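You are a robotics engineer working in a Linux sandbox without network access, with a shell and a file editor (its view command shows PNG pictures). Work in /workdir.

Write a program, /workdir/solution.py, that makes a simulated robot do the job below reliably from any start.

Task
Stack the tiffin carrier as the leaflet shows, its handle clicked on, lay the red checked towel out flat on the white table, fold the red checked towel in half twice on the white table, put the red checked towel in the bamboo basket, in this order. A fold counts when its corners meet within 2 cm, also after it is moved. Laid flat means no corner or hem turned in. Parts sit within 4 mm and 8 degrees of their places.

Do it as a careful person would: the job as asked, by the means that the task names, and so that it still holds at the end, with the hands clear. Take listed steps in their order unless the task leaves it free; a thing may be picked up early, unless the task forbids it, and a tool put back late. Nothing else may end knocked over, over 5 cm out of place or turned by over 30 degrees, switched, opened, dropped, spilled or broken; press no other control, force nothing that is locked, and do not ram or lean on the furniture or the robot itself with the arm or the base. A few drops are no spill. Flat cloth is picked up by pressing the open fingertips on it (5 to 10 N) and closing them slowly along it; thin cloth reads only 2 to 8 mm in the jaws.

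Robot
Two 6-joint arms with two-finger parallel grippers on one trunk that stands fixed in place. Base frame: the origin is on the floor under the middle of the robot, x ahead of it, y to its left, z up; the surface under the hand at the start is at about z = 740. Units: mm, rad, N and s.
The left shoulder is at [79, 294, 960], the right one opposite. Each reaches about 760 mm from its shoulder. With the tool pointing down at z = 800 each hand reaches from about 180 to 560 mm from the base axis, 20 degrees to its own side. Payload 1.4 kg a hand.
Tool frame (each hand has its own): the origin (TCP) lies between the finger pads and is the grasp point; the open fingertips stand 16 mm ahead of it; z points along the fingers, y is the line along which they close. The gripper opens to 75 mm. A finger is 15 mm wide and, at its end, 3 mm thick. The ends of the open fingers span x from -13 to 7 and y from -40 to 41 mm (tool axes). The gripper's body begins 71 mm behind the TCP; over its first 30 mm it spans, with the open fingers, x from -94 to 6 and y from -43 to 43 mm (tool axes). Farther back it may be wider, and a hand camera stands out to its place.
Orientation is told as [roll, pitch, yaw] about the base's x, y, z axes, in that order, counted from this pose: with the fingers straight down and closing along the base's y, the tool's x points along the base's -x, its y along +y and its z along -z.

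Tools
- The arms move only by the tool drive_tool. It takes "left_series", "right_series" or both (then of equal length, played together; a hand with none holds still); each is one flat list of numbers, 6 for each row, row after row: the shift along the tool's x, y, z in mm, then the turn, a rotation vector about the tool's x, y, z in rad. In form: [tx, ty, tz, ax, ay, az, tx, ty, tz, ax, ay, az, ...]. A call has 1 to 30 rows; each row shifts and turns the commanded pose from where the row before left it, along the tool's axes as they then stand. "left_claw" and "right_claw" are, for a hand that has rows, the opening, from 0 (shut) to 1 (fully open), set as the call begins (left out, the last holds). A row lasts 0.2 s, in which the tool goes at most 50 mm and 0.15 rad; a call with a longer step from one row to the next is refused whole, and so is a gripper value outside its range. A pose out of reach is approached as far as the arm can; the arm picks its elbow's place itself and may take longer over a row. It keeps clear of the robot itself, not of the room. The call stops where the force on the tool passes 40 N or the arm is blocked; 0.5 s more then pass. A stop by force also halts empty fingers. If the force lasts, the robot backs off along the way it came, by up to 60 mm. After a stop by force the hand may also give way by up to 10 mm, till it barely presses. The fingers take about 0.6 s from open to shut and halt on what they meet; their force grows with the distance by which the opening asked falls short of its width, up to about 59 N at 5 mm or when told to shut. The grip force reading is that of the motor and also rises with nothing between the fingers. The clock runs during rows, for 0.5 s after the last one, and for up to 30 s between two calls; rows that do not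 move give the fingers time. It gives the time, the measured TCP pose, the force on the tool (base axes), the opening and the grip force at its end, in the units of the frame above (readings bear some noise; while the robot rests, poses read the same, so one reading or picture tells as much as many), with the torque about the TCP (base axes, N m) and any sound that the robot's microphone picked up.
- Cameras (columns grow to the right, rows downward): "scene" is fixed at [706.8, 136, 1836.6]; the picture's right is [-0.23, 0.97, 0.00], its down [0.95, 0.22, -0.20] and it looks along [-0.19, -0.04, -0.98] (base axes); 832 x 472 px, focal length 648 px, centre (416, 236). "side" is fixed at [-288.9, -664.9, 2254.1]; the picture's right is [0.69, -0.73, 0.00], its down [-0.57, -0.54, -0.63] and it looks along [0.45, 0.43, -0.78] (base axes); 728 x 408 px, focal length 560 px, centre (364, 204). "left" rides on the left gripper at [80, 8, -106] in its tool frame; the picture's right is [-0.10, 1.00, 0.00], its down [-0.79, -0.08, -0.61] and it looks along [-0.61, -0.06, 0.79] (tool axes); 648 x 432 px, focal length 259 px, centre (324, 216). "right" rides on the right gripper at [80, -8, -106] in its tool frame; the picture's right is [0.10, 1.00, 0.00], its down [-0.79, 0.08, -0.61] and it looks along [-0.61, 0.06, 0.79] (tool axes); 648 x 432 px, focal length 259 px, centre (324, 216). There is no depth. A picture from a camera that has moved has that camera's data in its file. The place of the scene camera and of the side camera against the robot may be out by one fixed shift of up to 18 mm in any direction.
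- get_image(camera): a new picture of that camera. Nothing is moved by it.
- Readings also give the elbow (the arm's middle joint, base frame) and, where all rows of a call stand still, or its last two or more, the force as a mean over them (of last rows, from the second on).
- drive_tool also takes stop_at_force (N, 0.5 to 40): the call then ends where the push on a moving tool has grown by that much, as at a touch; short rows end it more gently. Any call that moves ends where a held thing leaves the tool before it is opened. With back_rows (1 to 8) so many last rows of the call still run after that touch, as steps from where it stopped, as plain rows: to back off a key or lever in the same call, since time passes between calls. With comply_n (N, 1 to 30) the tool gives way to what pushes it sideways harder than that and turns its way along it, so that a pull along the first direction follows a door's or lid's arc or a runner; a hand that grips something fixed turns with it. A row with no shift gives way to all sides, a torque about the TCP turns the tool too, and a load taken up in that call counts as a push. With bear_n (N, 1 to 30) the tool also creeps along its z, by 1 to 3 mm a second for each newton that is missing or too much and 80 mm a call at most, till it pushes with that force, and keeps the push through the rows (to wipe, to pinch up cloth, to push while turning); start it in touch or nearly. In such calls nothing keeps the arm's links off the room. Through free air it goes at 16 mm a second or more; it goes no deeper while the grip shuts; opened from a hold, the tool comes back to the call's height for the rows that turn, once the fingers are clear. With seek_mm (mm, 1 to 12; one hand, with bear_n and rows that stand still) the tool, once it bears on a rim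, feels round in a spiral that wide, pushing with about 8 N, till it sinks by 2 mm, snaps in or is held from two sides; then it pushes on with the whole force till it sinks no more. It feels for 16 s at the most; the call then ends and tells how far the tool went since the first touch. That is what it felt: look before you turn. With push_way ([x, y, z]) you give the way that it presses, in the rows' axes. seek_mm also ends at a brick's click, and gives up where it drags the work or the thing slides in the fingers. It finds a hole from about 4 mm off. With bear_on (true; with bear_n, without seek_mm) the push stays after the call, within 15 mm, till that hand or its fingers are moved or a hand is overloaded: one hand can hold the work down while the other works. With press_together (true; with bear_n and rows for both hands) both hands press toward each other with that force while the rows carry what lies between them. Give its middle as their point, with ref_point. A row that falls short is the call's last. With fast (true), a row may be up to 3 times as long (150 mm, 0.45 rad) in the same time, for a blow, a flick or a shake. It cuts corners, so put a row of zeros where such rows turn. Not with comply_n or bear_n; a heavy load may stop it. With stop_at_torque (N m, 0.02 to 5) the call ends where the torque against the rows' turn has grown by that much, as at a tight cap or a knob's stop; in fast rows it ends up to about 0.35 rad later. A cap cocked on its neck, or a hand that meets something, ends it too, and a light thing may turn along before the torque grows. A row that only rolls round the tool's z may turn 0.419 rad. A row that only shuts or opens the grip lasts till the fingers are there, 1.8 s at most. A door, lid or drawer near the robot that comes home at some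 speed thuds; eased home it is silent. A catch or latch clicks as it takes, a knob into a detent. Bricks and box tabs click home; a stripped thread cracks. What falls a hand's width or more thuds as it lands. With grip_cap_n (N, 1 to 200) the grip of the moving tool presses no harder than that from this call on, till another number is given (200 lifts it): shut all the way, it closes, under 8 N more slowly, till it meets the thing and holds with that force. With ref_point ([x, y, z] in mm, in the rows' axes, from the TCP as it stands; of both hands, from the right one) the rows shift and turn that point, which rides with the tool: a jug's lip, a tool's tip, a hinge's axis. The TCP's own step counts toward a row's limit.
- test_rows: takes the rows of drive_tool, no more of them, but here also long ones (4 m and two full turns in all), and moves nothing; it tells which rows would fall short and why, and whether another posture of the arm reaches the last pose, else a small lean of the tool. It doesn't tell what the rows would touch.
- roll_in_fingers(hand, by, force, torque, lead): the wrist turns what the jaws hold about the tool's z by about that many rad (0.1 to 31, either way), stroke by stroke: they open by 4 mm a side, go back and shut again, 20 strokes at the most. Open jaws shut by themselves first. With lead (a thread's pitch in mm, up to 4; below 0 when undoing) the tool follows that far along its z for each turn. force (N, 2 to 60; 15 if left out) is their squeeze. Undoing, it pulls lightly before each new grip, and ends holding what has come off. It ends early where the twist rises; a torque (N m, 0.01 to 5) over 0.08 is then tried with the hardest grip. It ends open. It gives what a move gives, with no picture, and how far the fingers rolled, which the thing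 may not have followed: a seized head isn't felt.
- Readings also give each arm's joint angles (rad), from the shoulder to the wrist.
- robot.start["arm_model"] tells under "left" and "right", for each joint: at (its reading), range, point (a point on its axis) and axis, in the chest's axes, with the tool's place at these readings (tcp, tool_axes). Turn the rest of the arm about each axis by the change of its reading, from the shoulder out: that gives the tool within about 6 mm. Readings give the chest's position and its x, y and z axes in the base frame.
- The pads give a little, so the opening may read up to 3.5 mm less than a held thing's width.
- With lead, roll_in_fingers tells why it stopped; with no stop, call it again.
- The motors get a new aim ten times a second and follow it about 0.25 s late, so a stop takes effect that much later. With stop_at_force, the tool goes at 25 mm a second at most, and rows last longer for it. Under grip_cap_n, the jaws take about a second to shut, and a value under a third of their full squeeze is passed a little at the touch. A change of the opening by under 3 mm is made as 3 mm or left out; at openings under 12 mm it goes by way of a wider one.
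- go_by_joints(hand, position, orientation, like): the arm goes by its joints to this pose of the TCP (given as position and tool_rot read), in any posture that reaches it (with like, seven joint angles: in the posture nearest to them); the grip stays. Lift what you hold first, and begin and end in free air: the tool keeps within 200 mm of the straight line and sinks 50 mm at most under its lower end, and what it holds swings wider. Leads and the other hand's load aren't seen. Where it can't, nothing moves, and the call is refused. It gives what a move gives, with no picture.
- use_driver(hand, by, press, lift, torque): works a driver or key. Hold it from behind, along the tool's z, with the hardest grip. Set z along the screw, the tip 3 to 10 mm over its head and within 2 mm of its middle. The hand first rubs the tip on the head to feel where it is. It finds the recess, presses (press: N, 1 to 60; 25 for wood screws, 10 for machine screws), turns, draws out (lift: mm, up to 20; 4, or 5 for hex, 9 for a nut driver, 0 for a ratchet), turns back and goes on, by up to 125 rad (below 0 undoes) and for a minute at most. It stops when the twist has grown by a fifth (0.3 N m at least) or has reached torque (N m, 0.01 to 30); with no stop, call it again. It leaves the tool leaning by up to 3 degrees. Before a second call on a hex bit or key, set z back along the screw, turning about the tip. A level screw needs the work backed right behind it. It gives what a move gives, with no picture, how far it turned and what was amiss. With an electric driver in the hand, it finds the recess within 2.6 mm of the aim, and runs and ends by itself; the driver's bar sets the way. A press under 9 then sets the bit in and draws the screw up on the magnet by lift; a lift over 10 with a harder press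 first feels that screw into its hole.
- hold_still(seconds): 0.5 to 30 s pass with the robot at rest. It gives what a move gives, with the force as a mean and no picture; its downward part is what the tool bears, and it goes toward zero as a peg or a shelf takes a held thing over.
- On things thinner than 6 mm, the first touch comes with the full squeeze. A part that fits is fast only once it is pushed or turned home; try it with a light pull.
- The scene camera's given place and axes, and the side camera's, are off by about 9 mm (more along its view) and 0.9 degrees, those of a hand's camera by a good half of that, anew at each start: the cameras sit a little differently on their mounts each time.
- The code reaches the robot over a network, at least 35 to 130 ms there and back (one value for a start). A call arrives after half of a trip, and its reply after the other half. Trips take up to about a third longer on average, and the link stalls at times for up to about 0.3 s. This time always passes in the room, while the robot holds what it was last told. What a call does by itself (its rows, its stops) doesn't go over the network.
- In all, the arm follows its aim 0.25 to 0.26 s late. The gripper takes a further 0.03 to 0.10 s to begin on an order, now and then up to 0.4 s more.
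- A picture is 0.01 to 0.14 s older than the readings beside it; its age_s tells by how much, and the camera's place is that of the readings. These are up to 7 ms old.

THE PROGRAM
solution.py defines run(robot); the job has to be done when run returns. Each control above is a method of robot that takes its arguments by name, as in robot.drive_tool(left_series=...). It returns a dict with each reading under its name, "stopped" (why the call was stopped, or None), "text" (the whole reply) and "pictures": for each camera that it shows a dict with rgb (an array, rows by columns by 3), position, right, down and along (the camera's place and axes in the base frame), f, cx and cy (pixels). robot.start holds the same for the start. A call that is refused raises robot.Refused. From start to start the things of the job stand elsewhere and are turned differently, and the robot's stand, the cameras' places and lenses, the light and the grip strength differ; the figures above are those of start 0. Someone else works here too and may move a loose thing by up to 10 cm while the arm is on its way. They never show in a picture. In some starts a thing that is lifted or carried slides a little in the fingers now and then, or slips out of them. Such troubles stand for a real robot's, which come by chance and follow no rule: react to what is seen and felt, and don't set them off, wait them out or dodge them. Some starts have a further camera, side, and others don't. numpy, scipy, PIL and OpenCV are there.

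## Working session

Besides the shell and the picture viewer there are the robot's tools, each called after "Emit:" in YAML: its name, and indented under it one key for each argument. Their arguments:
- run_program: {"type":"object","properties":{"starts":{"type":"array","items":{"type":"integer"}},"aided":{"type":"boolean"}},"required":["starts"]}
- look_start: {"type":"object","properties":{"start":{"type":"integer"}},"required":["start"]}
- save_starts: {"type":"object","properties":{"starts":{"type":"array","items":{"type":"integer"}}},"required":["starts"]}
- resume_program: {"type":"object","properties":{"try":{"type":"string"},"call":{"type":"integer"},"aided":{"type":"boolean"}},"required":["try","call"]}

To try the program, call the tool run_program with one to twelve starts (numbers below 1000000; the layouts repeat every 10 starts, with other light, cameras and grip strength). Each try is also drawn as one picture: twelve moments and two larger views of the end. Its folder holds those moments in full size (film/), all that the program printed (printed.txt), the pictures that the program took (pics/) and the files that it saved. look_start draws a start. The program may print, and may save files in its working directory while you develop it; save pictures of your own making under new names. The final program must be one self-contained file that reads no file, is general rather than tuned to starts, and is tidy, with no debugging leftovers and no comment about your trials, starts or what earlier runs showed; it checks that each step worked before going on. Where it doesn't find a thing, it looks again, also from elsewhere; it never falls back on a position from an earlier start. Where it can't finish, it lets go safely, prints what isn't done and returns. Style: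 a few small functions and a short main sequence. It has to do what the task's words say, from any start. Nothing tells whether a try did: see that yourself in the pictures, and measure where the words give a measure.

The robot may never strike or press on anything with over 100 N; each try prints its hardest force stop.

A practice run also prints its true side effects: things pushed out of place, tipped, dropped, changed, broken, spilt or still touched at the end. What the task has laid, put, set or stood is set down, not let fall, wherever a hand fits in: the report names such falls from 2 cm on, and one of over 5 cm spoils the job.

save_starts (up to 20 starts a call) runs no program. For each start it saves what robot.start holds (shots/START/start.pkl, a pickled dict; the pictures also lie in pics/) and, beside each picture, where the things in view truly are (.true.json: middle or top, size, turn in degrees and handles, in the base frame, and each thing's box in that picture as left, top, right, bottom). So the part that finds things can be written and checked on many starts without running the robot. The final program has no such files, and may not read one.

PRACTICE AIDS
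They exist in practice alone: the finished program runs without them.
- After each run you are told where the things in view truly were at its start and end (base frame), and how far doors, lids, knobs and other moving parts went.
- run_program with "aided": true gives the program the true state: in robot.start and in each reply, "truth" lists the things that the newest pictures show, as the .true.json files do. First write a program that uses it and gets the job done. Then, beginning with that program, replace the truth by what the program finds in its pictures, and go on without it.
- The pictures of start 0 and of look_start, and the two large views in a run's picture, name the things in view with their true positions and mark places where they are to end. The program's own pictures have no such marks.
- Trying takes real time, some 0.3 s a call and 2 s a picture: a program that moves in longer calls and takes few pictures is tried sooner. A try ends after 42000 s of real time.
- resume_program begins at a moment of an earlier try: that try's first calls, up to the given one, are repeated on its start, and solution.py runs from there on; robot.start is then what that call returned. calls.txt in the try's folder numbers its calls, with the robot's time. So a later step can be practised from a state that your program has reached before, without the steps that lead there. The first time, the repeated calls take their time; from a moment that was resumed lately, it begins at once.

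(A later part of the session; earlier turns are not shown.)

View /workdir/my/a.png

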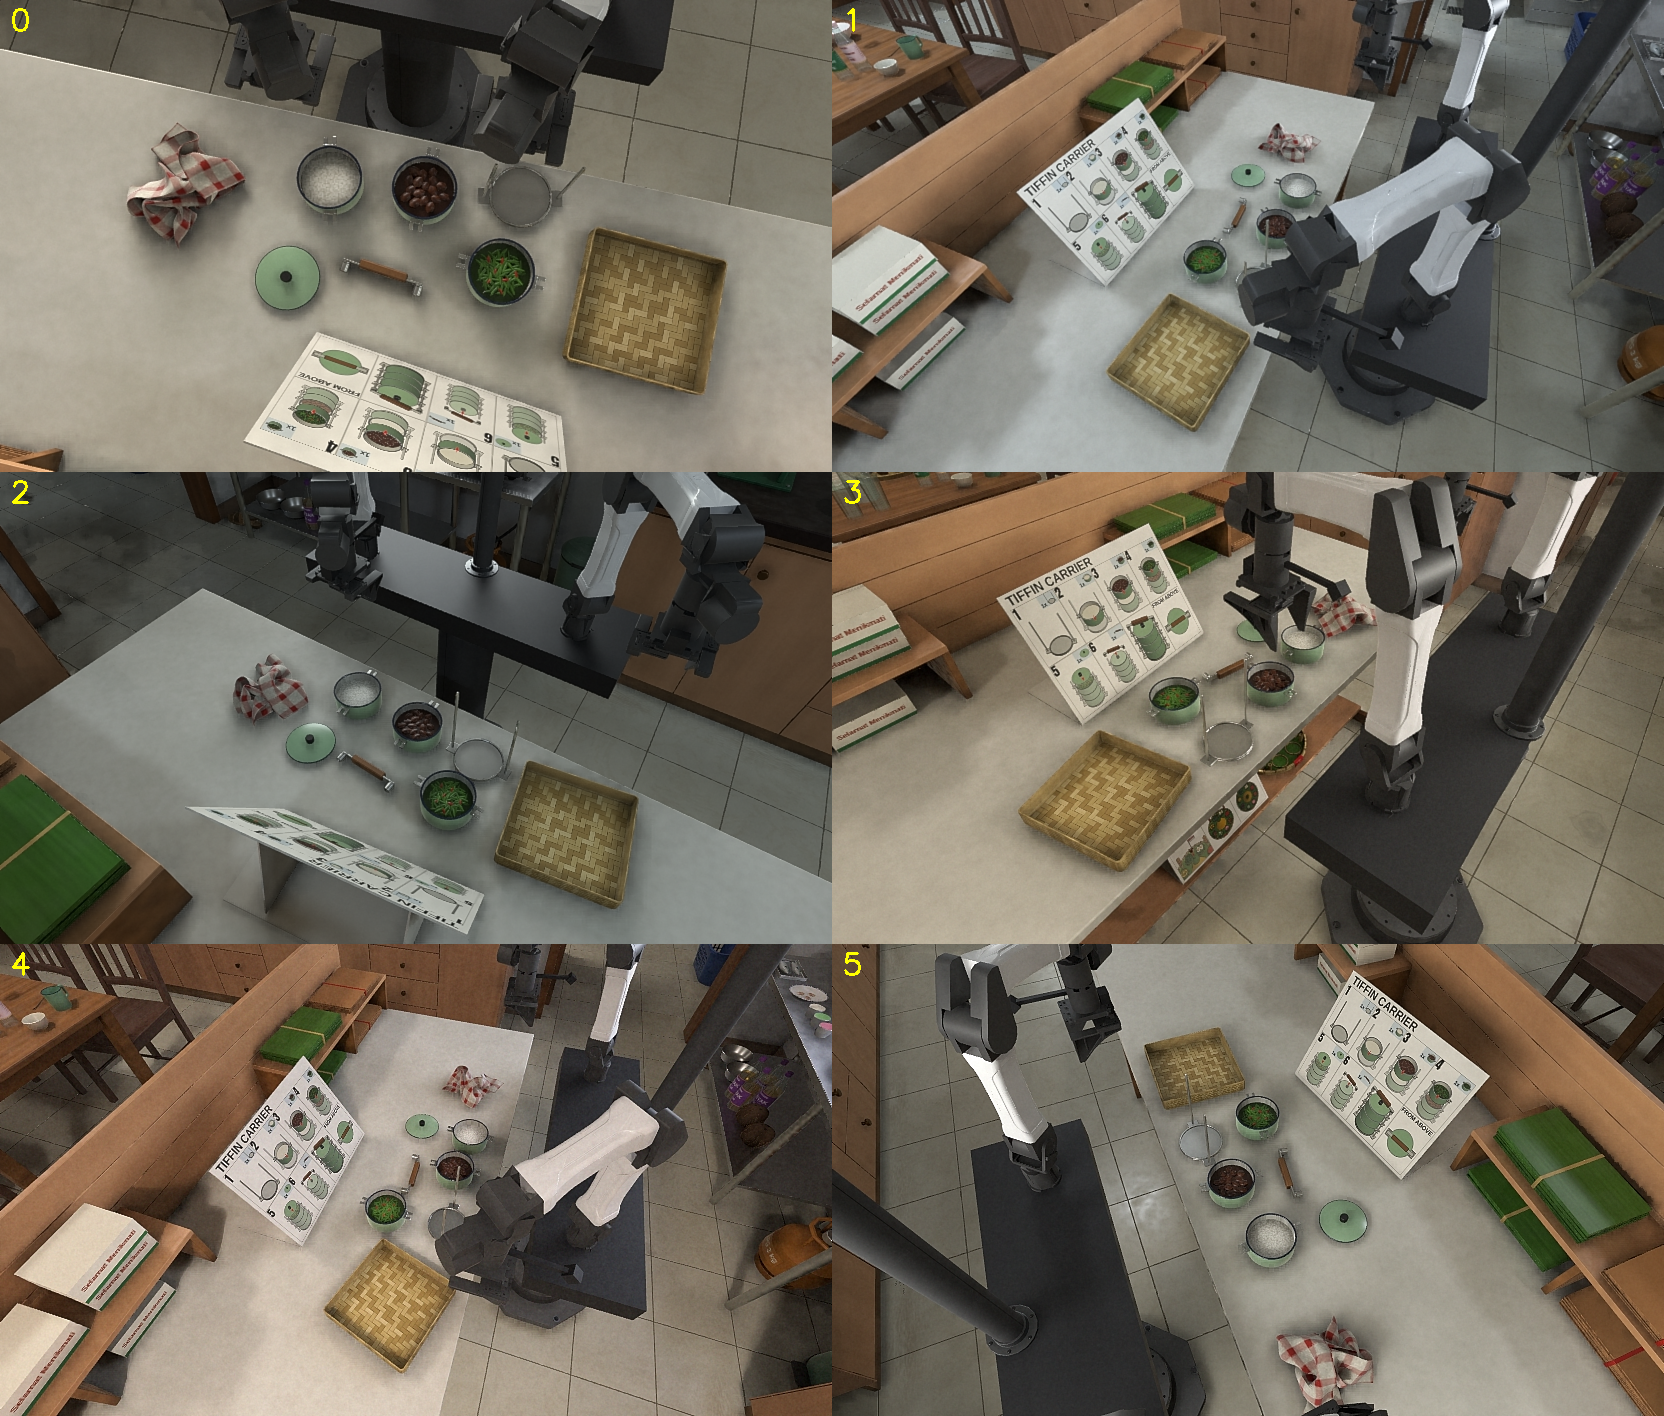

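View /workdir/my/b.png

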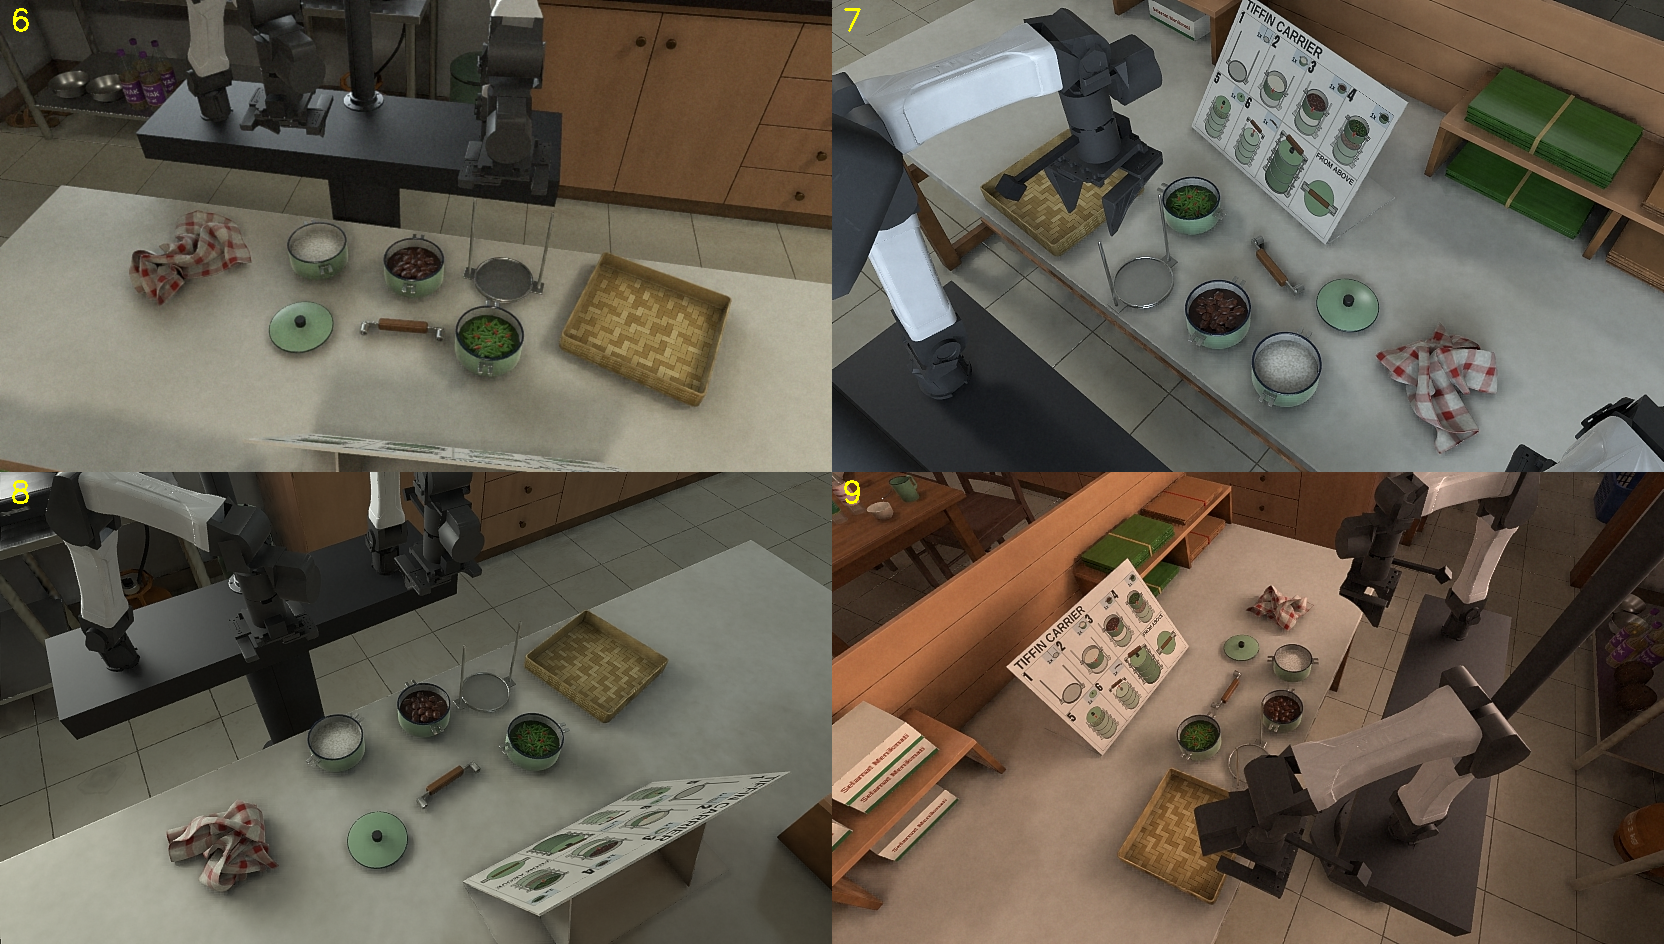

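```bash
cd /workdir; python3 -c "
import json,glob,pickle
for s in range(20):
    T={}
    for f in glob.glob(f'shots/{s}/pics/*.true.json'):
        for t in json.load(open(f))['things']: T[t['name']]=t
    d=pickle.load(open(f'shots/{s}/start.pkl','rb'))
    print('---',s, list(d['pictures']), d['pictures']['scene']['position'], d['pictures']['scene']['f'], d['left_position'], d['right_position'])
    for n,t in sorted(T.items()):
        print('  ',n, t.get('centre',t.get('top')), t.get('size'), t.get('yaw'), t.get('tilt'), t.get('foot_top_z'), t.get('own_corners',''), t.get('lies_open',''), t.get('top_z',''))
"
```

```text
--- 0 ['scene', 'right', 'left', 'side'] [ 706.8  136.  1836.6] 648.4 [335.2, 207.5, 988.5] [312.0, -117.3, 966.7]
   bamboo basket [535.0, 496.0, 757.0] [225.0, 225.0, 35.0] -93.0 0 [740.0, 775.0]   
   green bean tier [529.0, 249.0, 766.0] [146.0, 108.0, 52.0] -93.0 0 [740.0, 791.0]   
   red checked towel [499.0, -306.0, 760.0] None None None None [[603.0, -285.0, 746.0], [523.0, -346.0, 741.0], [386.0, -354.0, 741.0], [516.0, -252.0, 784.0]] 0.2 803.0
   rendang tier [420.0, 98.0, 766.0] [146.0, 108.0, 52.0] 180.0 0 [740.0, 791.0]   
   rice tier [437.0, -59.0, 766.0] [146.0, 108.0, 52.0] -166.0 0 [740.0, 791.0]   
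   tiffin frame [387.0, 261.0, 831.0] [146.0, 108.0, 182.0] 100.0 0 [740.0, 922.0]   
   tiffin handle [571.0, 60.0, 749.0] [143.0, 18.0, 30.0] -96.0 90 [740.0, 758.0]   
   tiffin lid [610.0, -94.0, 753.0] [108.0, 108.0, 27.0] -92.0 0 [740.0, 767.0]   
   towel basket [535.0, 496.0, 744.0] [219.0, 219.0] -93.0 None None   
   white table [737.0, 240.0, 740.0] [1900.0, 814.0] -90.0 None None   
--- 1 ['scene', 'right', 'left', 'side'] [ 220.1  824.9 1582.7] 400.3 [228.3, 503.0, 965.5] [288.0, -419.5, 962.2]
   bamboo basket [497.0, 543.0, 757.0] [225.0, 225.0, 35.0] -96.0 0 [740.0, 775.0]   
   green bean tier [560.0, 300.0, 766.0] [146.0, 108.0, 52.0] -90.0 0 [740.0, 791.0]   
   red checked towel [536.0, -263.0, 761.0] None None None None [[626.0, -210.0, 749.0], [569.0, -285.0, 741.0], [440.0, -346.0, 741.0], [552.0, -217.0, 772.0]] 0.2 808.0
   rendang tier [434.0, 124.0, 766.0] [146.0, 108.0, 52.0] 140.0 0 [740.0, 791.0]   
   rice tier [429.0, -43.0, 766.0] [146.0, 108.0, 52.0] -1.0 0 [740.0, 791.0]   
   tiffin frame [420.0, 300.0, 831.0] [146.0, 108.0, 182.0] -90.0 0 [740.0, 922.0]   
   tiffin handle [563.0, 105.0, 749.0] [143.0, 18.0, 30.0] -87.0 90 [740.0, 758.0]   
   tiffin lid [602.0, -73.0, 753.0] [108.0, 108.0, 27.0] -126.0 0 [740.0, 767.0]   
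   towel basket [497.0, 543.0, 744.0] [219.0, 219.0] -96.0 None None   
   white table [737.0, 290.0, 740.0] [1900.0, 814.0] -90.0 None None   
--- 2 ['scene', 'right', 'left', 'side'] [ 988.4  466.2 1625. ] 492.8 [241.9, 486.3, 1024.3] [310.1, -124.9, 966.0]
   bamboo basket [486.0, 472.0, 757.0] [225.0, 225.0, 35.0] -81.0 0 [740.0, 775.0]   
   green bean tier [560.0, 250.0, 766.0] [146.0, 108.0, 52.0] -90.0 0 [740.0, 791.0]   
   red checked towel [528.0, -257.0, 761.0] None None None None [[620.0, -216.0, 749.0], [563.0, -285.0, 741.0], [431.0, -335.0, 741.0], [567.0, -179.0, 741.0]] 0.2 806.0
   rendang tier [440.0, 104.0, 766.0] [146.0, 108.0, 52.0] 178.0 0 [740.0, 791.0]   
   rice tier [435.0, -61.0, 766.0] [146.0, 108.0, 52.0] -174.0 0 [740.0, 791.0]   
   tiffin frame [428.0, 251.0, 831.0] [146.0, 108.0, 182.0] -90.0 0 [740.0, 922.0]   
   tiffin handle [580.0, 66.0, 749.0] [143.0, 18.0, 30.0] -93.0 90 [740.0, 758.0]   
   tiffin lid [587.0, -80.0, 753.0] [108.0, 108.0, 27.0] -93.0 0 [740.0, 767.0]   
   towel basket [486.0, 472.0, 744.0] [219.0, 219.0] -81.0 None None   
   white table [737.0, 240.0, 740.0] [1900.0, 814.0] -90.0 None None   
--- 3 ['scene', 'right', 'left', 'side'] [ -67.1  780.4 1493.5] 481.1 [320.2, 230.0, 1017.0] [293.1, -418.3, 965.7]
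   bamboo basket [479.0, 548.0, 757.0] [225.0, 225.0, 35.0] -77.0 0 [740.0, 775.0]   
   green bean tier [560.0, 300.0, 766.0] [146.0, 108.0, 52.0] -90.0 0 [740.0, 791.0]   
   red checked towel [473.0, -262.0, 759.0] None None None None [[576.0, -227.0, 747.0], [503.0, -283.0, 741.0], [353.0, -303.0, 741.0], [509.0, -189.0, 752.0]] 0.23 802.0
   rendang tier [434.0, 122.0, 766.0] [146.0, 108.0, 52.0] 172.0 0 [740.0, 791.0]   
   rice tier [465.0, -51.0, 766.0] [146.0, 108.0, 52.0] -87.0 0 [740.0, 791.0]   
   tiffin frame [406.0, 300.0, 831.0] [146.0, 108.0, 182.0] -87.0 0 [740.0, 922.0]   
   tiffin handle [560.0, 119.0, 749.0] [143.0, 18.0, 30.0] -102.0 90 [740.0, 758.0]   
   tiffin lid [612.0, -50.0, 753.0] [108.0, 108.0, 27.0] -156.0 0 [740.0, 767.0]   
   towel basket [479.0, 548.0, 744.0] [219.0, 219.0] -77.0 None None   
   white table [737.0, 290.0, 740.0] [1900.0, 814.0] -90.0 None None   
--- 4 ['scene', 'right', 'left', 'side'] [ 275.9  820.1 1637.4] 384.6 [222.1, 508.5, 965.8] [291.4, -412.8, 962.5]
   bamboo basket [441.0, 542.0, 757.0] [225.0, 225.0, 35.0] -107.0 0 [740.0, 775.0]   
   green bean tier [536.0, 322.0, 766.0] [146.0, 108.0, 52.0] 177.0 0 [740.0, 791.0]   
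   red checked towel [442.0, -256.0, 762.0] None None None None [[532.0, -211.0, 754.0], [478.0, -286.0, 741.0], [331.0, -328.0, 741.0], [457.0, -193.0, 746.0]] 0.2 823.0
   rendang tier [397.0, 132.0, 766.0] [146.0, 108.0, 52.0] 3.0 0 [740.0, 791.0]   
   rice tier [385.0, -10.0, 766.0] [146.0, 108.0, 52.0] 180.0 0 [740.0, 791.0]   
   tiffin frame [370.0, 300.0, 831.0] [146.0, 108.0, 182.0] -90.0 0 [740.0, 922.0]   
   tiffin handle [515.0, 167.0, 749.0] [143.0, 18.0, 30.0] -86.0 90 [740.0, 758.0]   
   tiffin lid [546.0, -29.0, 753.0] [108.0, 108.0, 27.0] 178.0 0 [740.0, 767.0]   
   towel basket [441.0, 542.0, 744.0] [219.0, 219.0] -107.0 None None   
   white table [687.0, 290.0, 740.0] [1900.0, 814.0] -90.0 None None   
--- 5 ['scene', 'right', 'left', 'side'] [ 237.6 -373.7 1740.4] 490.0 [205.5, 516.7, 1000.8] [298.2, -396.4, 960.9]
   bamboo basket [479.0, 593.0, 757.0] [225.0, 225.0, 35.0] -92.0 0 [740.0, 775.0]   
   green bean tier [569.0, 353.0, 766.0] [146.0, 108.0, 52.0] -97.0 0 [740.0, 791.0]   
   red checked towel [466.0, -245.0, 760.0] None None None None [[522.0, -164.0, 751.0], [500.0, -269.0, 741.0], [382.0, -347.0, 741.0], [472.0, -179.0, 741.0]] 0.2 802.0
   rendang tier [439.0, 195.0, 766.0] [146.0, 108.0, 52.0] 175.0 0 [740.0, 791.0]   
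   rice tier [466.0, 29.0, 766.0] [146.0, 108.0, 52.0] 1.0 0 [740.0, 791.0]   
   tiffin frame [416.0, 352.0, 831.0] [146.0, 108.0, 182.0] -90.0 0 [740.0, 922.0]   
   tiffin handle [580.0, 185.0, 749.0] [143.0, 18.0, 30.0] -99.0 90 [740.0, 758.0]   
   tiffin lid [642.0, 22.0, 753.0] [108.0, 108.0, 27.0] 119.0 0 [740.0, 767.0]   
   towel basket [479.0, 593.0, 744.0] [219.0, 219.0] -92.0 None None   
   white table [737.0, 340.0, 740.0] [1900.0, 814.0] -90.0 None None   
--- 6 ['scene', 'right', 'left', 'side'] [1101.2  349.4 1562. ] 609.7 [315.3, 338.3, 966.6] [272.6, -16.4, 993.2]
   bamboo basket [391.0, 596.0, 757.0] [225.0, 225.0, 35.0] -109.0 0 [740.0, 775.0]   
   green bean tier [486.0, 340.0, 766.0] [146.0, 108.0, 52.0] 1.0 0 [740.0, 791.0]   
   red checked towel [387.0, -244.0, 758.0] None None None None [[505.0, -234.0, 748.0], [433.0, -285.0, 741.0], [258.0, -280.0, 741.0], [367.0, -119.0, 741.0]] 0.27 799.0
   rendang tier [348.0, 190.0, 766.0] [146.0, 108.0, 52.0] -176.0 0 [740.0, 791.0]   
   rice tier [339.0, 7.0, 766.0] [146.0, 108.0, 52.0] -149.0 0 [740.0, 791.0]   
   tiffin frame [326.0, 352.0, 831.0] [146.0, 108.0, 182.0] -95.0 0 [740.0, 922.0]   
   tiffin handle [475.0, 195.0, 749.0] [143.0, 18.0, 30.0] -85.0 90 [740.0, 758.0]   
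   tiffin lid [500.0, 25.0, 753.0] [108.0, 108.0, 27.0] -90.0 0 [740.0, 767.0]   
   towel basket [391.0, 596.0, 744.0] [219.0, 219.0] -109.0 None None   
   white table [637.0, 340.0, 740.0] [1900.0, 814.0] -90.0 None None   
--- 7 ['scene', 'right', 'left', 'side'] [  -4.2 -292.3 1704.7] 648.4 [314.2, 237.0, 1027.5] [287.7, -422.1, 965.0]
   bamboo basket [452.0, 534.0, 757.0] [225.0, 225.0, 35.0] -92.0 0 [740.0, 775.0]   
   green bean tier [573.0, 303.0, 766.0] [146.0, 108.0, 52.0] -81.0 0 [740.0, 791.0]   
   red checked towel [567.0, -236.0, 762.0] None None None None [[655.0, -186.0, 747.0], [591.0, -258.0, 741.0], [456.0, -296.0, 741.0], [591.0, -181.0, 769.0]] 0.2 811.0
   rendang tier [420.0, 107.0, 766.0] [146.0, 108.0, 52.0] -171.0 0 [740.0, 791.0]   
   rice tier [411.0, -41.0, 766.0] [146.0, 108.0, 52.0] -170.0 0 [740.0, 791.0]   
   tiffin frame [398.0, 264.0, 831.0] [146.0, 108.0, 182.0] 178.0 0 [740.0, 922.0]   
   tiffin handle [572.0, 103.0, 749.0] [143.0, 18.0, 30.0] -108.0 90 [740.0, 758.0]   
   tiffin lid [587.0, -45.0, 753.0] [108.0, 108.0, 27.0] -84.0 0 [740.0, 767.0]   
   towel basket [452.0, 534.0, 744.0] [219.0, 219.0] -92.0 None None   
   white table [737.0, 290.0, 740.0] [1900.0, 814.0] -90.0 None None   
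--- 8 ['scene', 'right', 'left', 'side'] [ 995.  -137.  1653.9] 542.2 [284.5, 277.5, 992.0] [269.9, -33.7, 965.7]
   green bean tier [589.0, 351.0, 766.0] [146.0, 108.0, 52.0] -97.0 0 [740.0, 791.0]   
   red checked towel [498.0, -240.0, 765.0] None None None None [[575.0, -178.0, 751.0], [527.0, -248.0, 741.0], [424.0, -337.0, 741.0], [532.0, -185.0, 766.0]] 0.18 821.0
   rendang tier [413.0, 201.0, 766.0] [146.0, 108.0, 52.0] 175.0 0 [740.0, 791.0]   
   rice tier [401.0, 11.0, 766.0] [146.0, 108.0, 52.0] 113.0 0 [740.0, 791.0]   
   tiffin frame [420.0, 350.0, 831.0] [146.0, 108.0, 182.0] -90.0 0 [740.0, 922.0]   
   tiffin handle [576.0, 161.0, 749.0] [143.0, 18.0, 30.0] -82.0 90 [740.0, 758.0]   
   tiffin lid [613.0, -6.0, 753.0] [108.0, 108.0, 27.0] 4.0 0 [740.0, 767.0]   
   towel basket [479.0, 602.0, 744.0] [219.0, 219.0] -76.0 None None   
   white table [737.0, 340.0, 740.0] [1900.0, 814.0] -90.0 None None   
--- 9 ['scene', 'right', 'left', 'side'] [ 226.5  673.1 1628.9] 395.3 [244.2, 488.9, 965.4] [253.6, -100.3, 1017.9]
   bamboo basket [465.0, 463.0, 757.0] [225.0, 225.0, 35.0] -88.0 0 [740.0, 775.0]   
   green bean tier [560.0, 250.0, 766.0] [146.0, 108.0, 52.0] -90.0 0 [740.0, 791.0]   
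   red checked towel [569.0, -303.0, 762.0] None None None None [[670.0, -248.0, 750.0], [600.0, -325.0, 741.0], [478.0, -380.0, 741.0], [575.0, -252.0, 776.0]] 0.21 823.0
   rendang tier [404.0, 87.0, 766.0] [146.0, 108.0, 52.0] 93.0 0 [740.0, 791.0]   
   rice tier [441.0, -83.0, 766.0] [146.0, 108.0, 52.0] 21.0 0 [740.0, 791.0]   
   tiffin frame [420.0, 250.0, 831.0] [146.0, 108.0, 182.0] -90.0 0 [740.0, 922.0]   
   tiffin handle [571.0, 71.0, 749.0] [143.0, 18.0, 30.0] -92.0 90 [740.0, 758.0]   
   tiffin lid [610.0, -94.0, 753.0] [108.0, 108.0, 27.0] -95.0 0 [740.0, 767.0]   
   towel basket [465.0, 463.0, 744.0] [219.0, 219.0] -88.0 None None   
   white table [737.0, 240.0, 740.0] [1900.0, 814.0] -90.0 None None   
--- 10 ['scene', 'right', 'left', 'side'] [ 577.7  863.7 1492.1] 411.8 [239.7, 486.1, 1018.6] [280.3, -437.5, 1015.2]
   bamboo basket [535.0, 496.0, 757.0] [225.0, 225.0, 35.0] -93.0 0 [740.0, 775.0]   
   green bean tier [529.0, 249.0, 766.0] [146.0, 108.0, 52.0] -93.0 0 [740.0, 791.0]   
   red checked towel [499.0, -306.0, 760.0] None None None None [[603.0, -285.0, 746.0], [523.0, -346.0, 741.0], [386.0, -353.0, 741.0], [516.0, -252.0, 784.0]] 0.2 803.0
   rendang tier [420.0, 98.0, 766.0] [146.0, 108.0, 52.0] 180.0 0 [740.0, 791.0]   
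   rice tier [437.0, -59.0, 766.0] [146.0, 108.0, 52.0] -166.0 0 [740.0, 791.0]   
   tiffin frame [387.0, 261.0, 831.0] [146.0, 108.0, 182.0] 100.0 0 [740.0, 922.0]   
   tiffin handle [571.0, 60.0, 749.0] [143.0, 18.0, 30.0] -96.0 90 [740.0, 758.0]   
   tiffin lid [610.0, -93.0, 753.0] [108.0, 108.0, 27.0] -92.0 0 [740.0, 767.0]   
   towel basket [535.0, 496.0, 744.0] [219.0, 219.0] -93.0 None None   
   white table [737.0, 240.0, 740.0] [1900.0, 814.0] -90.0 None None   
--- 11 ['scene', 'right', 'left', 'side'] [ 152.5 -468.7 1656.3] 413.1 [226.9, 501.3, 966.1] [288.2, -419.4, 962.3]
   bamboo basket [497.0, 543.0, 757.0] [225.0, 225.0, 35.0] -96.0 0 [740.0, 775.0]   
   green bean tier [560.0, 300.0, 766.0] [146.0, 108.0, 52.0] -90.0 0 [740.0, 791.0]   
   red checked towel [536.0, -263.0, 761.0] None None None None [[626.0, -210.0, 749.0], [569.0, -285.0, 741.0], [440.0, -346.0, 741.0], [552.0, -217.0, 772.0]] 0.2 808.0
   rendang tier [434.0, 124.0, 766.0] [146.0, 108.0, 52.0] 140.0 0 [740.0, 791.0]   
   rice tier [429.0, -43.0, 766.0] [146.0, 108.0, 52.0] -1.0 0 [740.0, 791.0]   
   tiffin frame [420.0, 300.0, 831.0] [146.0, 108.0, 182.0] -90.0 0 [740.0, 922.0]   
   tiffin handle [563.0, 105.0, 749.0] [143.0, 18.0, 30.0] -87.0 90 [740.0, 758.0]   
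   tiffin lid [602.0, -73.0, 753.0] [108.0, 108.0, 27.0] -126.0 0 [740.0, 767.0]   
   towel basket [497.0, 543.0, 744.0] [219.0, 219.0] -96.0 None None   
   white table [737.0, 290.0, 740.0] [1900.0, 814.0] -90.0 None None   
--- 12 ['scene', 'right', 'left', 'side'] [ 832.6 -435.1 1612.2] 460.0 [242.0, 486.2, 965.7] [310.3, -121.2, 990.9]
   bamboo basket [486.0, 472.0, 757.0] [225.0, 225.0, 35.0] -81.0 0 [740.0, 775.0]   
   green bean tier [560.0, 250.0, 766.0] [146.0, 108.0, 52.0] -90.0 0 [740.0, 791.0]   
   red checked towel [528.0, -257.0, 761.0] None None None None [[620.0, -216.0, 749.0], [563.0, -285.0, 741.0], [431.0, -335.0, 741.0], [567.0, -179.0, 741.0]] 0.2 806.0
   rendang tier [440.0, 104.0, 766.0] [146.0, 108.0, 52.0] 178.0 0 [740.0, 791.0]   
   rice tier [435.0, -61.0, 766.0] [146.0, 108.0, 52.0] -174.0 0 [740.0, 791.0]   
   tiffin frame [428.0, 251.0, 831.0] [146.0, 108.0, 182.0] -90.0 0 [740.0, 922.0]   
   tiffin handle [580.0, 66.0, 749.0] [143.0, 18.0, 30.0] -93.0 90 [740.0, 758.0]   
   tiffin lid [587.0, -80.0, 753.0] [108.0, 108.0, 27.0] -93.0 0 [740.0, 767.0]   
   towel basket [486.0, 472.0, 744.0] [219.0, 219.0] -81.0 None None   
   white table [737.0, 240.0, 740.0] [1900.0, 814.0] -90.0 None None   
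--- 13 ['scene', 'right', 'left', 'side'] [ 278.1 -630.5 1569.8] 520.5 [225.6, 504.9, 967.1] [292.4, -417.8, 964.1]
   bamboo basket [479.0, 548.0, 757.0] [225.0, 225.0, 35.0] -77.0 0 [740.0, 775.0]   
   green bean tier [560.0, 300.0, 766.0] [146.0, 108.0, 52.0] -90.0 0 [740.0, 791.0]   
   red checked towel [473.0, -262.0, 759.0] None None None None [[576.0, -227.0, 747.0], [503.0, -283.0, 741.0], [353.0, -303.0, 741.0], [509.0, -189.0, 752.0]] 0.23 802.0
   rendang tier [434.0, 122.0, 766.0] [146.0, 108.0, 52.0] 172.0 0 [740.0, 791.0]   
   rice tier [465.0, -51.0, 766.0] [146.0, 108.0, 52.0] -87.0 0 [740.0, 791.0]   
   tiffin frame [406.0, 300.0, 831.0] [146.0, 108.0, 182.0] -87.0 0 [740.0, 922.0]   
   tiffin handle [560.0, 119.0, 749.0] [143.0, 18.0, 30.0] -102.0 90 [740.0, 758.0]   
   tiffin lid [612.0, -50.0, 753.0] [108.0, 108.0, 27.0] -156.0 0 [740.0, 767.0]   
   towel basket [479.0, 548.0, 744.0] [219.0, 219.0] -77.0 None None   
   white table [737.0, 290.0, 740.0] [1900.0, 814.0] -90.0 None None   
--- 14 ['scene', 'right', 'left', 'side'] [ 878.9  836.2 1448.1] 545.7 [219.6, 506.7, 993.3] [267.6, -56.8, 965.9]
   bamboo basket [441.0, 542.0, 757.0] [225.0, 225.0, 35.0] -107.0 0 [740.0, 775.0]   
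   green bean tier [536.0, 322.0, 766.0] [146.0, 108.0, 52.0] 177.0 0 [740.0, 791.0]   
   red checked towel [442.0, -256.0, 762.0] None None None None [[532.0, -211.0, 754.0], [478.0, -286.0, 741.0], [331.0, -328.0, 741.0], [457.0, -193.0, 746.0]] 0.2 823.0
   rendang tier [397.0, 132.0, 766.0] [146.0, 108.0, 52.0] 3.0 0 [740.0, 791.0]   
   rice tier [385.0, -10.0, 766.0] [146.0, 108.0, 52.0] 180.0 0 [740.0, 791.0]   
   tiffin frame [370.0, 300.0, 831.0] [146.0, 108.0, 182.0] -90.0 0 [740.0, 922.0]   
   tiffin handle [515.0, 167.0, 749.0] [143.0, 18.0, 30.0] -86.0 90 [740.0, 758.0]   
   tiffin lid [546.0, -29.0, 753.0] [108.0, 108.0, 27.0] 178.0 0 [740.0, 767.0]   
   towel basket [441.0, 542.0, 744.0] [219.0, 219.0] -107.0 None None   
   white table [687.0, 290.0, 740.0] [1900.0, 814.0] -90.0 None None   
--- 15 ['scene', 'right', 'left', 'side'] [ 843.  -565.7 1527.7] 529.4 [207.3, 517.8, 989.7] [298.6, -396.3, 960.1]
   bamboo basket [479.0, 593.0, 757.0] [225.0, 225.0, 35.0] -92.0 0 [740.0, 775.0]   
   green bean tier [569.0, 353.0, 766.0] [146.0, 108.0, 52.0] -97.0 0 [740.0, 791.0]   
   red checked towel [466.0, -245.0, 760.0] None None None None [[522.0, -164.0, 751.0], [500.0, -269.0, 741.0], [382.0, -347.0, 741.0], [472.0, -179.0, 741.0]] 0.2 802.0
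   rendang tier [439.0, 195.0, 766.0] [146.0, 108.0, 52.0] 175.0 0 [740.0, 791.0]   
   rice tier [466.0, 29.0, 766.0] [146.0, 108.0, 52.0] 1.0 0 [740.0, 791.0]   
   tiffin frame [416.0, 352.0, 831.0] [146.0, 108.0, 182.0] -90.0 0 [740.0, 922.0]   
   tiffin handle [580.0, 185.0, 749.0] [143.0, 18.0, 30.0] -99.0 90 [740.0, 758.0]   
   tiffin lid [642.0, 22.0, 753.0] [108.0, 108.0, 27.0] 119.0 0 [740.0, 767.0]   
   towel basket [479.0, 593.0, 744.0] [219.0, 219.0] -92.0 None None   
   white table [737.0, 340.0, 740.0] [1900.0, 814.0] -90.0 None None   
--- 16 ['scene', 'right', 'left', 'side'] [ 794.9  704.6 1659.3] 526.2 [304.9, 251.6, 1031.5] [272.0, -15.1, 965.6]
   green bean tier [486.0, 340.0, 766.0] [146.0, 108.0, 52.0] 1.0 0 [740.0, 791.0]   
   red checked towel [387.0, -244.0, 758.0] None None None None [[505.0, -234.0, 748.0], [433.0, -285.0, 741.0], [258.0, -280.0, 741.0], [367.0, -119.0, 741.0]] 0.27 799.0
   rendang tier [348.0, 190.0, 766.0] [146.0, 108.0, 52.0] -176.0 0 [740.0, 791.0]   
   rice tier [339.0, 7.0, 766.0] [146.0, 108.0, 52.0] -149.0 0 [740.0, 791.0]   
   tiffin frame [326.0, 352.0, 831.0] [146.0, 108.0, 182.0] -95.0 0 [740.0, 922.0]   
   tiffin handle [475.0, 195.0, 749.0] [143.0, 18.0, 30.0] -85.0 90 [740.0, 758.0]   
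   tiffin lid [500.0, 25.0, 753.0] [108.0, 108.0, 27.0] -90.0 0 [740.0, 767.0]   
   towel basket [391.0, 596.0, 744.0] [219.0, 219.0] -109.0 None None   
   white table [637.0, 340.0, 740.0] [1900.0, 814.0] -90.0 None None   
--- 17 ['scene', 'right', 'left', 'side'] [1103.2 -142.7 1545.9] 638.0 [228.4, 499.8, 966.9] [317.9, -101.6, 966.8]
   bamboo basket [452.0, 534.0, 757.0] [225.0, 225.0, 35.0] -92.0 0 [740.0, 775.0]   
   green bean tier [573.0, 303.0, 766.0] [146.0, 108.0, 52.0] -81.0 0 [740.0, 791.0]   
   red checked towel [567.0, -236.0, 762.0] None None None None [[655.0, -186.0, 747.0], [591.0, -258.0, 741.0], [456.0, -296.0, 741.0], [591.0, -181.0, 769.0]] 0.2 811.0
   rendang tier [420.0, 107.0, 766.0] [146.0, 108.0, 52.0] -171.0 0 [740.0, 791.0]   
   rice tier [411.0, -41.0, 766.0] [146.0, 108.0, 52.0] -170.0 0 [740.0, 791.0]   
   tiffin frame [398.0, 264.0, 831.0] [146.0, 108.0, 182.0] 178.0 0 [740.0, 922.0]   
   tiffin handle [572.0, 103.0, 749.0] [143.0, 18.0, 30.0] -108.0 90 [740.0, 758.0]   
   tiffin lid [587.0, -45.0, 753.0] [108.0, 108.0, 27.0] -84.0 0 [740.0, 767.0]   
   towel basket [452.0, 534.0, 744.0] [219.0, 219.0] -92.0 None None   
   white table [737.0, 290.0, 740.0] [1900.0, 814.0] -90.0 None None   
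--- 18 ['scene', 'right', 'left', 'side'] [ -18.4 -345.2 1665.5] 648.4 [293.7, 267.1, 966.9] [299.9, -398.1, 962.6]
   bamboo basket [479.0, 602.0, 757.0] [225.0, 225.0, 35.0] -76.0 0 [740.0, 775.0]   
   green bean tier [589.0, 351.0, 766.0] [146.0, 108.0, 52.0] -97.0 0 [740.0, 791.0]   
   red checked towel [498.0, -240.0, 765.0] None None None None [[575.0, -178.0, 751.0], [527.0, -248.0, 741.0], [424.0, -337.0, 741.0], [532.0, -185.0, 766.0]] 0.18 821.0
   rendang tier [413.0, 201.0, 766.0] [146.0, 108.0, 52.0] 175.0 0 [740.0, 791.0]   
   rice tier [401.0, 11.0, 766.0] [146.0, 108.0, 52.0] 113.0 0 [740.0, 791.0]   
   tiffin frame [420.0, 350.0, 831.0] [146.0, 108.0, 182.0] -90.0 0 [740.0, 922.0]   
   tiffin handle [576.0, 161.0, 749.0] [143.0, 18.0, 30.0] -82.0 90 [740.0, 758.0]   
   tiffin lid [613.0, -6.0, 753.0] [108.0, 108.0, 27.0] 4.0 0 [740.0, 767.0]   
   towel basket [479.0, 602.0, 744.0] [219.0, 219.0] -76.0 None None   
   white table [737.0, 340.0, 740.0] [1900.0, 814.0] -90.0 None None   
--- 19 ['scene', 'right', 'left', 'side'] [ 353.1  744.9 1597.2] 388.7 [244.6, 489.7, 965.5] [319.6, -91.9, 965.7]
   bamboo basket [465.0, 463.0, 757.0] [225.0, 225.0, 35.0] -88.0 0 [740.0, 775.0]   
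   green bean tier [560.0, 250.0, 766.0] [146.0, 108.0, 52.0] -90.0 0 [740.0, 791.0]   
   red checked towel [569.0, -303.0, 762.0] None None None None [[670.0, -248.0, 750.0], [600.0, -325.0, 741.0], [478.0, -380.0, 741.0], [575.0, -252.0, 776.0]] 0.21 823.0
   rendang tier [404.0, 87.0, 766.0] [146.0, 108.0, 52.0] 93.0 0 [740.0, 791.0]   
   rice tier [441.0, -83.0, 766.0] [146.0, 108.0, 52.0] 21.0 0 [740.0, 791.0]   
   tiffin frame [420.0, 250.0, 831.0] [146.0, 108.0, 182.0] -90.0 0 [740.0, 922.0]   
   tiffin handle [571.0, 71.0, 749.0] [143.0, 18.0, 30.0] -92.0 90 [740.0, 758.0]   
   tiffin lid [610.0, -94.0, 753.0] [108.0, 108.0, 27.0] -95.0 0 [740.0, 767.0]   
   towel basket [465.0, 463.0, 744.0] [219.0, 219.0] -88.0 None None   
   white table [737.0, 240.0, 740.0] [1900.0, 814.0] -90.0 None None   
```

```bash
cd /workdir; mkdir -p dev; cat > dev/base0.py <<'EOF'
import numpy as np, cv2, pickle, time, os
from scipy.spatial.transform import Rotation as Rot
DOWN = np.diag([-1.0, 1.0, -1.0])
def rpy(r, p, y):
    return Rot.from_euler('xyz', [r, p, y]).as_matrix() @ DOWN
def to_rpy(R):
    return Rot.from_matrix(R @ DOWN.T).as_euler('xyz')
class Bot:
    def __init__(s, robot):
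        s.r = robot; s.last = robot.start; s.log = []
        s.cmd = {h: s.pose(h) for h in ('left', 'right')}
    def pose(s, h):
        return np.array(s.last[h + '_position'], float), rpy(*s.last[h + '_tool_rot'])
    def rows(s, h, p, R, step=40, turn=0.13, still=0):
        p0, R0 = s.cmd[h]
        rv = Rot.from_matrix(R0.T @ R).as_rotvec()
        n = int(max(1, np.ceil(np.linalg.norm(p - p0) / step), np.ceil(np.linalg.norm(rv) / turn)))
        out = []
        for i in range(n):
            Ri = R0 @ Rot.from_rotvec(rv * i / n).as_matrix()
            out += list(Ri.T @ (p - p0) / n) + list(rv / n)
        return [float(v) for v in out] + [0.0] * 6 * still
    def move(s, h, p, R=None, claw=None, step=40, still=0, **kw):
        p = np.array(p, float); R = s.cmd[h][1] if R is None else R
        a = {h + '_series': s.rows(h, p, R, step, still=still)}
        if claw is not None: a[h + '_claw'] = claw
        s.last = s.r.drive_tool(**a, **kw)
        s.cmd[h] = (p, R)
        q, Q = s.pose(h)
        print(h, 't', s.last['clock'], 'cmd', p.round(1), 'err', (q - p).round(1), np.degrees(Rot.from_matrix(Q @ R.T).as_rotvec()).round(1), 'F', s.last[h + '_contact_force'], 'open', s.last[h+'_opening'], s.last['stopped'], list(s.last.get('pictures', {})))
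        return s.last
    def shot(s, cam, tag=''):
        r = s.r.get_image(camera=cam)
        s.log.append((tag, cam, r, {k: v for k, v in s.last.items() if k != 'pictures'}))
        return r['pictures'][cam]
    def save(s):
        pickle.dump(s.log, open('log.pkl', 'wb'))
EOF
cat > dev/e1.py <<'EOF'
def run(robot):
    b = Bot(robot)
    print(os.getcwd(), os.cpu_count())
    r = b.move('left', [335, 207, 1050], rpy(0,0,0))
    print(r['text']); print({k: v for k, v in r.items() if k not in ('pictures','text')})
    r = robot.get_image(camera='left'); print(r['text']); print(list(r))
    b.move('left', [335, 207, 1050])
    b.move('left', [335, 207, 1050])
    b.move('left', [520, 150, 1000], rpy(0,-0.6,0)); b.shot('left')
    b.move('left', [620, 150, 920], rpy(0,-0.7,0)); b.shot('left')
    b.move('left', [660, 200, 900], rpy(0,-0.9,0)); b.shot('left')
    b.move('left', [660, 100, 900], rpy(0,-0.9,0)); b.shot('left')
    b.move('left', [640, 100, 860], rpy(0,-0.6,0)); b.shot('left')
    b.move('left', [450, 261, 1000], rpy(0,0,0)); b.shot('left')
    b.move('left', [420, 261, 960], rpy(0,0,0)); b.shot('left')
    b.move('left', [420, 320, 960], rpy(0,0,0)); b.shot('left')
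    b.move('left', [300, 400, 1000], rpy(0,0,0)); b.shot('left')
    b.move('right', [460, -59, 900], rpy(0,0,0)); b.shot('right')
    b.move('right', [460, -59, 830], rpy(0,0,0)); b.shot('right')
    b.move('right', [400, -70, 830], rpy(0,0,0)); b.shot('right')
    b.move('right', [437, -30, 830], rpy(0,0,1.57)); b.shot('right')
    b.move('right', [590, 60, 830], rpy(0,-0.2,0)); b.shot('right')
    b.move('right', [600, 60, 795], rpy(0,-0.2,0)); b.shot('right')
    b.move('right', [571, 30, 800], rpy(0,-0.2,1.2)); b.shot('right')
    b.move('right', [630, -94, 810], rpy(0,-0.2,0)); b.shot('right')
    b.move('right', [530, -300, 900], rpy(0,0,0)); b.shot('right')
    b.shot('scene')
    b.save()
EOF
cat dev/base0.py dev/e1.py > solution.py
```

```text
(no output)
```

Emit:
run_program:
  starts: [0]
  aided: true

```text
start 0: the program ran to its end; ended at 31 s after 41 calls; force stops 0; side effects: none; picture: runs/002_start0/film.png
truly, at the start (base frame, mm): tiffin frame middle [387.0, 261.0, 831.0], turned 100.0 degrees; rice tier middle [437.0, -59.0, 766.0], turned -166.0 degrees; rendang tier middle [420.0, 98.0, 766.0], turned 180.0 degrees; green bean tier middle [529.0, 249.0, 766.0], turned -93.0 degrees; tiffin lid middle [610.0, -94.0, 753.0], turned -92.0 degrees; tiffin handle middle [571.0, 60.0, 749.0], turned -96.0 degrees; red checked towel middle [499.0, -306.0, 760.0], its own corners [[603.0, -285.0, 746.0], [523.0, -346.0, 741.0], [386.0, -354.0, 741.0], [516.0, -252.0, 784.0]], 20% lying open; white table top [737.0, 240.0, 740.0], turned -90.0 degrees; towel basket top [535.0, 496.0, 744.0], turned -93.0 degrees; bamboo basket middle [535.0, 496.0, 757.0], turned -93.0 degrees
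truly, at the end (base frame, mm): tiffin frame middle [387.0, 261.0, 831.0], turned 100.0 degrees; rice tier middle [442.0, -103.0, 766.0], turned -176.0 degrees; rendang tier middle [420.0, 98.0, 766.0], turned 180.0 degrees; green bean tier middle [529.0, 249.0, 766.0], turned -93.0 degrees; tiffin lid middle [610.0, -94.0, 753.0], turned -92.0 degrees; tiffin handle middle [571.0, 60.0, 749.0], turned -96.0 degrees; red checked towel middle [499.0, -306.0, 760.0], its own corners [[603.0, -285.0, 746.0], [523.0, -346.0, 741.0], [386.0, -354.0, 741.0], [516.0, -252.0, 784.0]], 20% lying open; white table top [737.0, 240.0, 740.0], turned -90.0 degrees; towel basket top [535.0, 496.0, 744.0], turned -93.0 degrees; bamboo basket middle [535.0, 496.0, 757.0], turned -93.0 degrees; leaflet middle [805.0, 174.0, 873.0], turned -96.0 degrees
5.0, 496.0, 744.0], 'size': [219.0, 219.0], 'yaw': -93.0}, {'name': 'bamboo basket', 'centre': [535.0, 496.0, 757.0], 'size': [225.0, 225.0, 35.0], 'yaw': -93.0, 'tilt': 0, 'foot_top_z': [740.0, 775.0]}]}
taken
['stopped', 'text', 'taken', 'truth', 'pictures']
left t 1.9 cmd [ 335.  207. 1050.] err [ -0.7   0.8 -22.5] [-0.2 -0.3  0.1] F [-1.6, 1.0, -1.4] open 75.0 None []
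left t 2.8 cmd [ 335.  207. 1050.] err [ -0.7   0.8 -22.5] [-0.2 -0.3  0.1] F [-1.1, 0.9, -0.5] open 75.0 None []
left t 4.4 cmd [ 520.  150. 1000.] err [  0.1   0.  -19.5] [-0.3 -0.4  0.2] F [0.3, 0.8, 1.9] open 75.0 None []
left t 5.9 cmd [620. 150. 920.] err [ -2.2  -2.5 -20.7] [-0.1 -0.1  0.1] F [0.9, 0.4, 0.8] open 75.0 None []
left t 7.0 cmd [660. 200. 900.] err [  1.6  -0.1 -19.1] [-0.4 -0.7 -0.1] F [3.8, -1.3, -0.8] open 75.0 None []
left t 8.4 cmd [660. 100. 900.] err [ -0.8   0.5 -19.6] [-0.3 -0.4 -0.5] F [-6.0, 3.8, -0.4] open 75.0 None []
left t 9.7 cmd [640. 100. 860.] err [  0.4  -0.9 -16.7] [ 0.1 -0.5 -0.2] F [-6.4, 1.7, 0.4] open 75.0 None []
left t 12.1 cmd [ 450.  261. 1000.] err [ -0.1   0.  -26.7] [-0.1 -0.2  0.3] F [-2.7, 0.7, -1.8] open 75.0 None []
left t 13.3 cmd [420. 261. 960.] err [  0.2   0.7 -25.1] [ 0.1 -0.1  0. ] F [-2.6, 1.5, -0.9] open 75.0 None []
left t 14.5 cmd [420. 320. 960.] err [ -0.8  -0.3 -24.8] [0.1 0.  0.2] F [1.6, 0.4, 0.8] open 75.0 None []
left t 16.1 cmd [ 300.  400. 1000.] err [  1.6   1.7 -24.5] [ 0.5 -0.4  0.2] F [2.0, 0.7, 0.5] open 75.0 None []
right t 17.8 cmd [460. -59. 900.] err [-6.8 -1.4  3.7] [ 0.6 -0.5  0. ] F [1.3, 1.0, 0.6] open 75.0 None []
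right t 19.0 cmd [460. -59. 830.] err [-8.4 -1.7  1.2] [0.2 0.  0. ] F [-2.1, -0.6, -0.3] open 75.0 None []
right t 20.1 cmd [400. -70. 830.] err [-7.  -3.   0.6] [0.2 0.  0.1] F [4.9, 2.6, -0.4] open 75.0 None []
right t 23.5 cmd [437. -30. 830.] err [-7.4 -4.1  4.8] [ 0.4 -0.3 -0.3] F [-0.2, -1.0, 0.1] open 75.0 None []
right t 25.0 cmd [590.  60. 830.] err [-121.9  -68.3    3.2] [-6.4  6.  67.1] F [-0.9, -0.2, 0.0] open 75.0 None []
right t 25.9 cmd [600.  60. 795.] err [-129.4  -66.     3.3] [-6.4  6.2 67. ] F [1.0, 1.5, 1.1] open 75.0 None []
right t 28.7 cmd [571.  30. 800.] err [-85.5 -71.2   7. ] [-6.5  6.2 66.8] F [5.7, 2.9, -0.5] open 75.0 None []
right t 29.6 cmd [630. -94. 810.] err [-137.8   52.1   -0.7] [ -3.   10.  132.4] F [-4.2, -2.2, 0.7] open 75.0 None []
right t 30.6 cmd [ 530. -300.  900.] err [-38.3 256.6 -94. ] [ 10.3   4.5 131.5] F [0.0, 0.6, -0.8] open 75.0 None []
```

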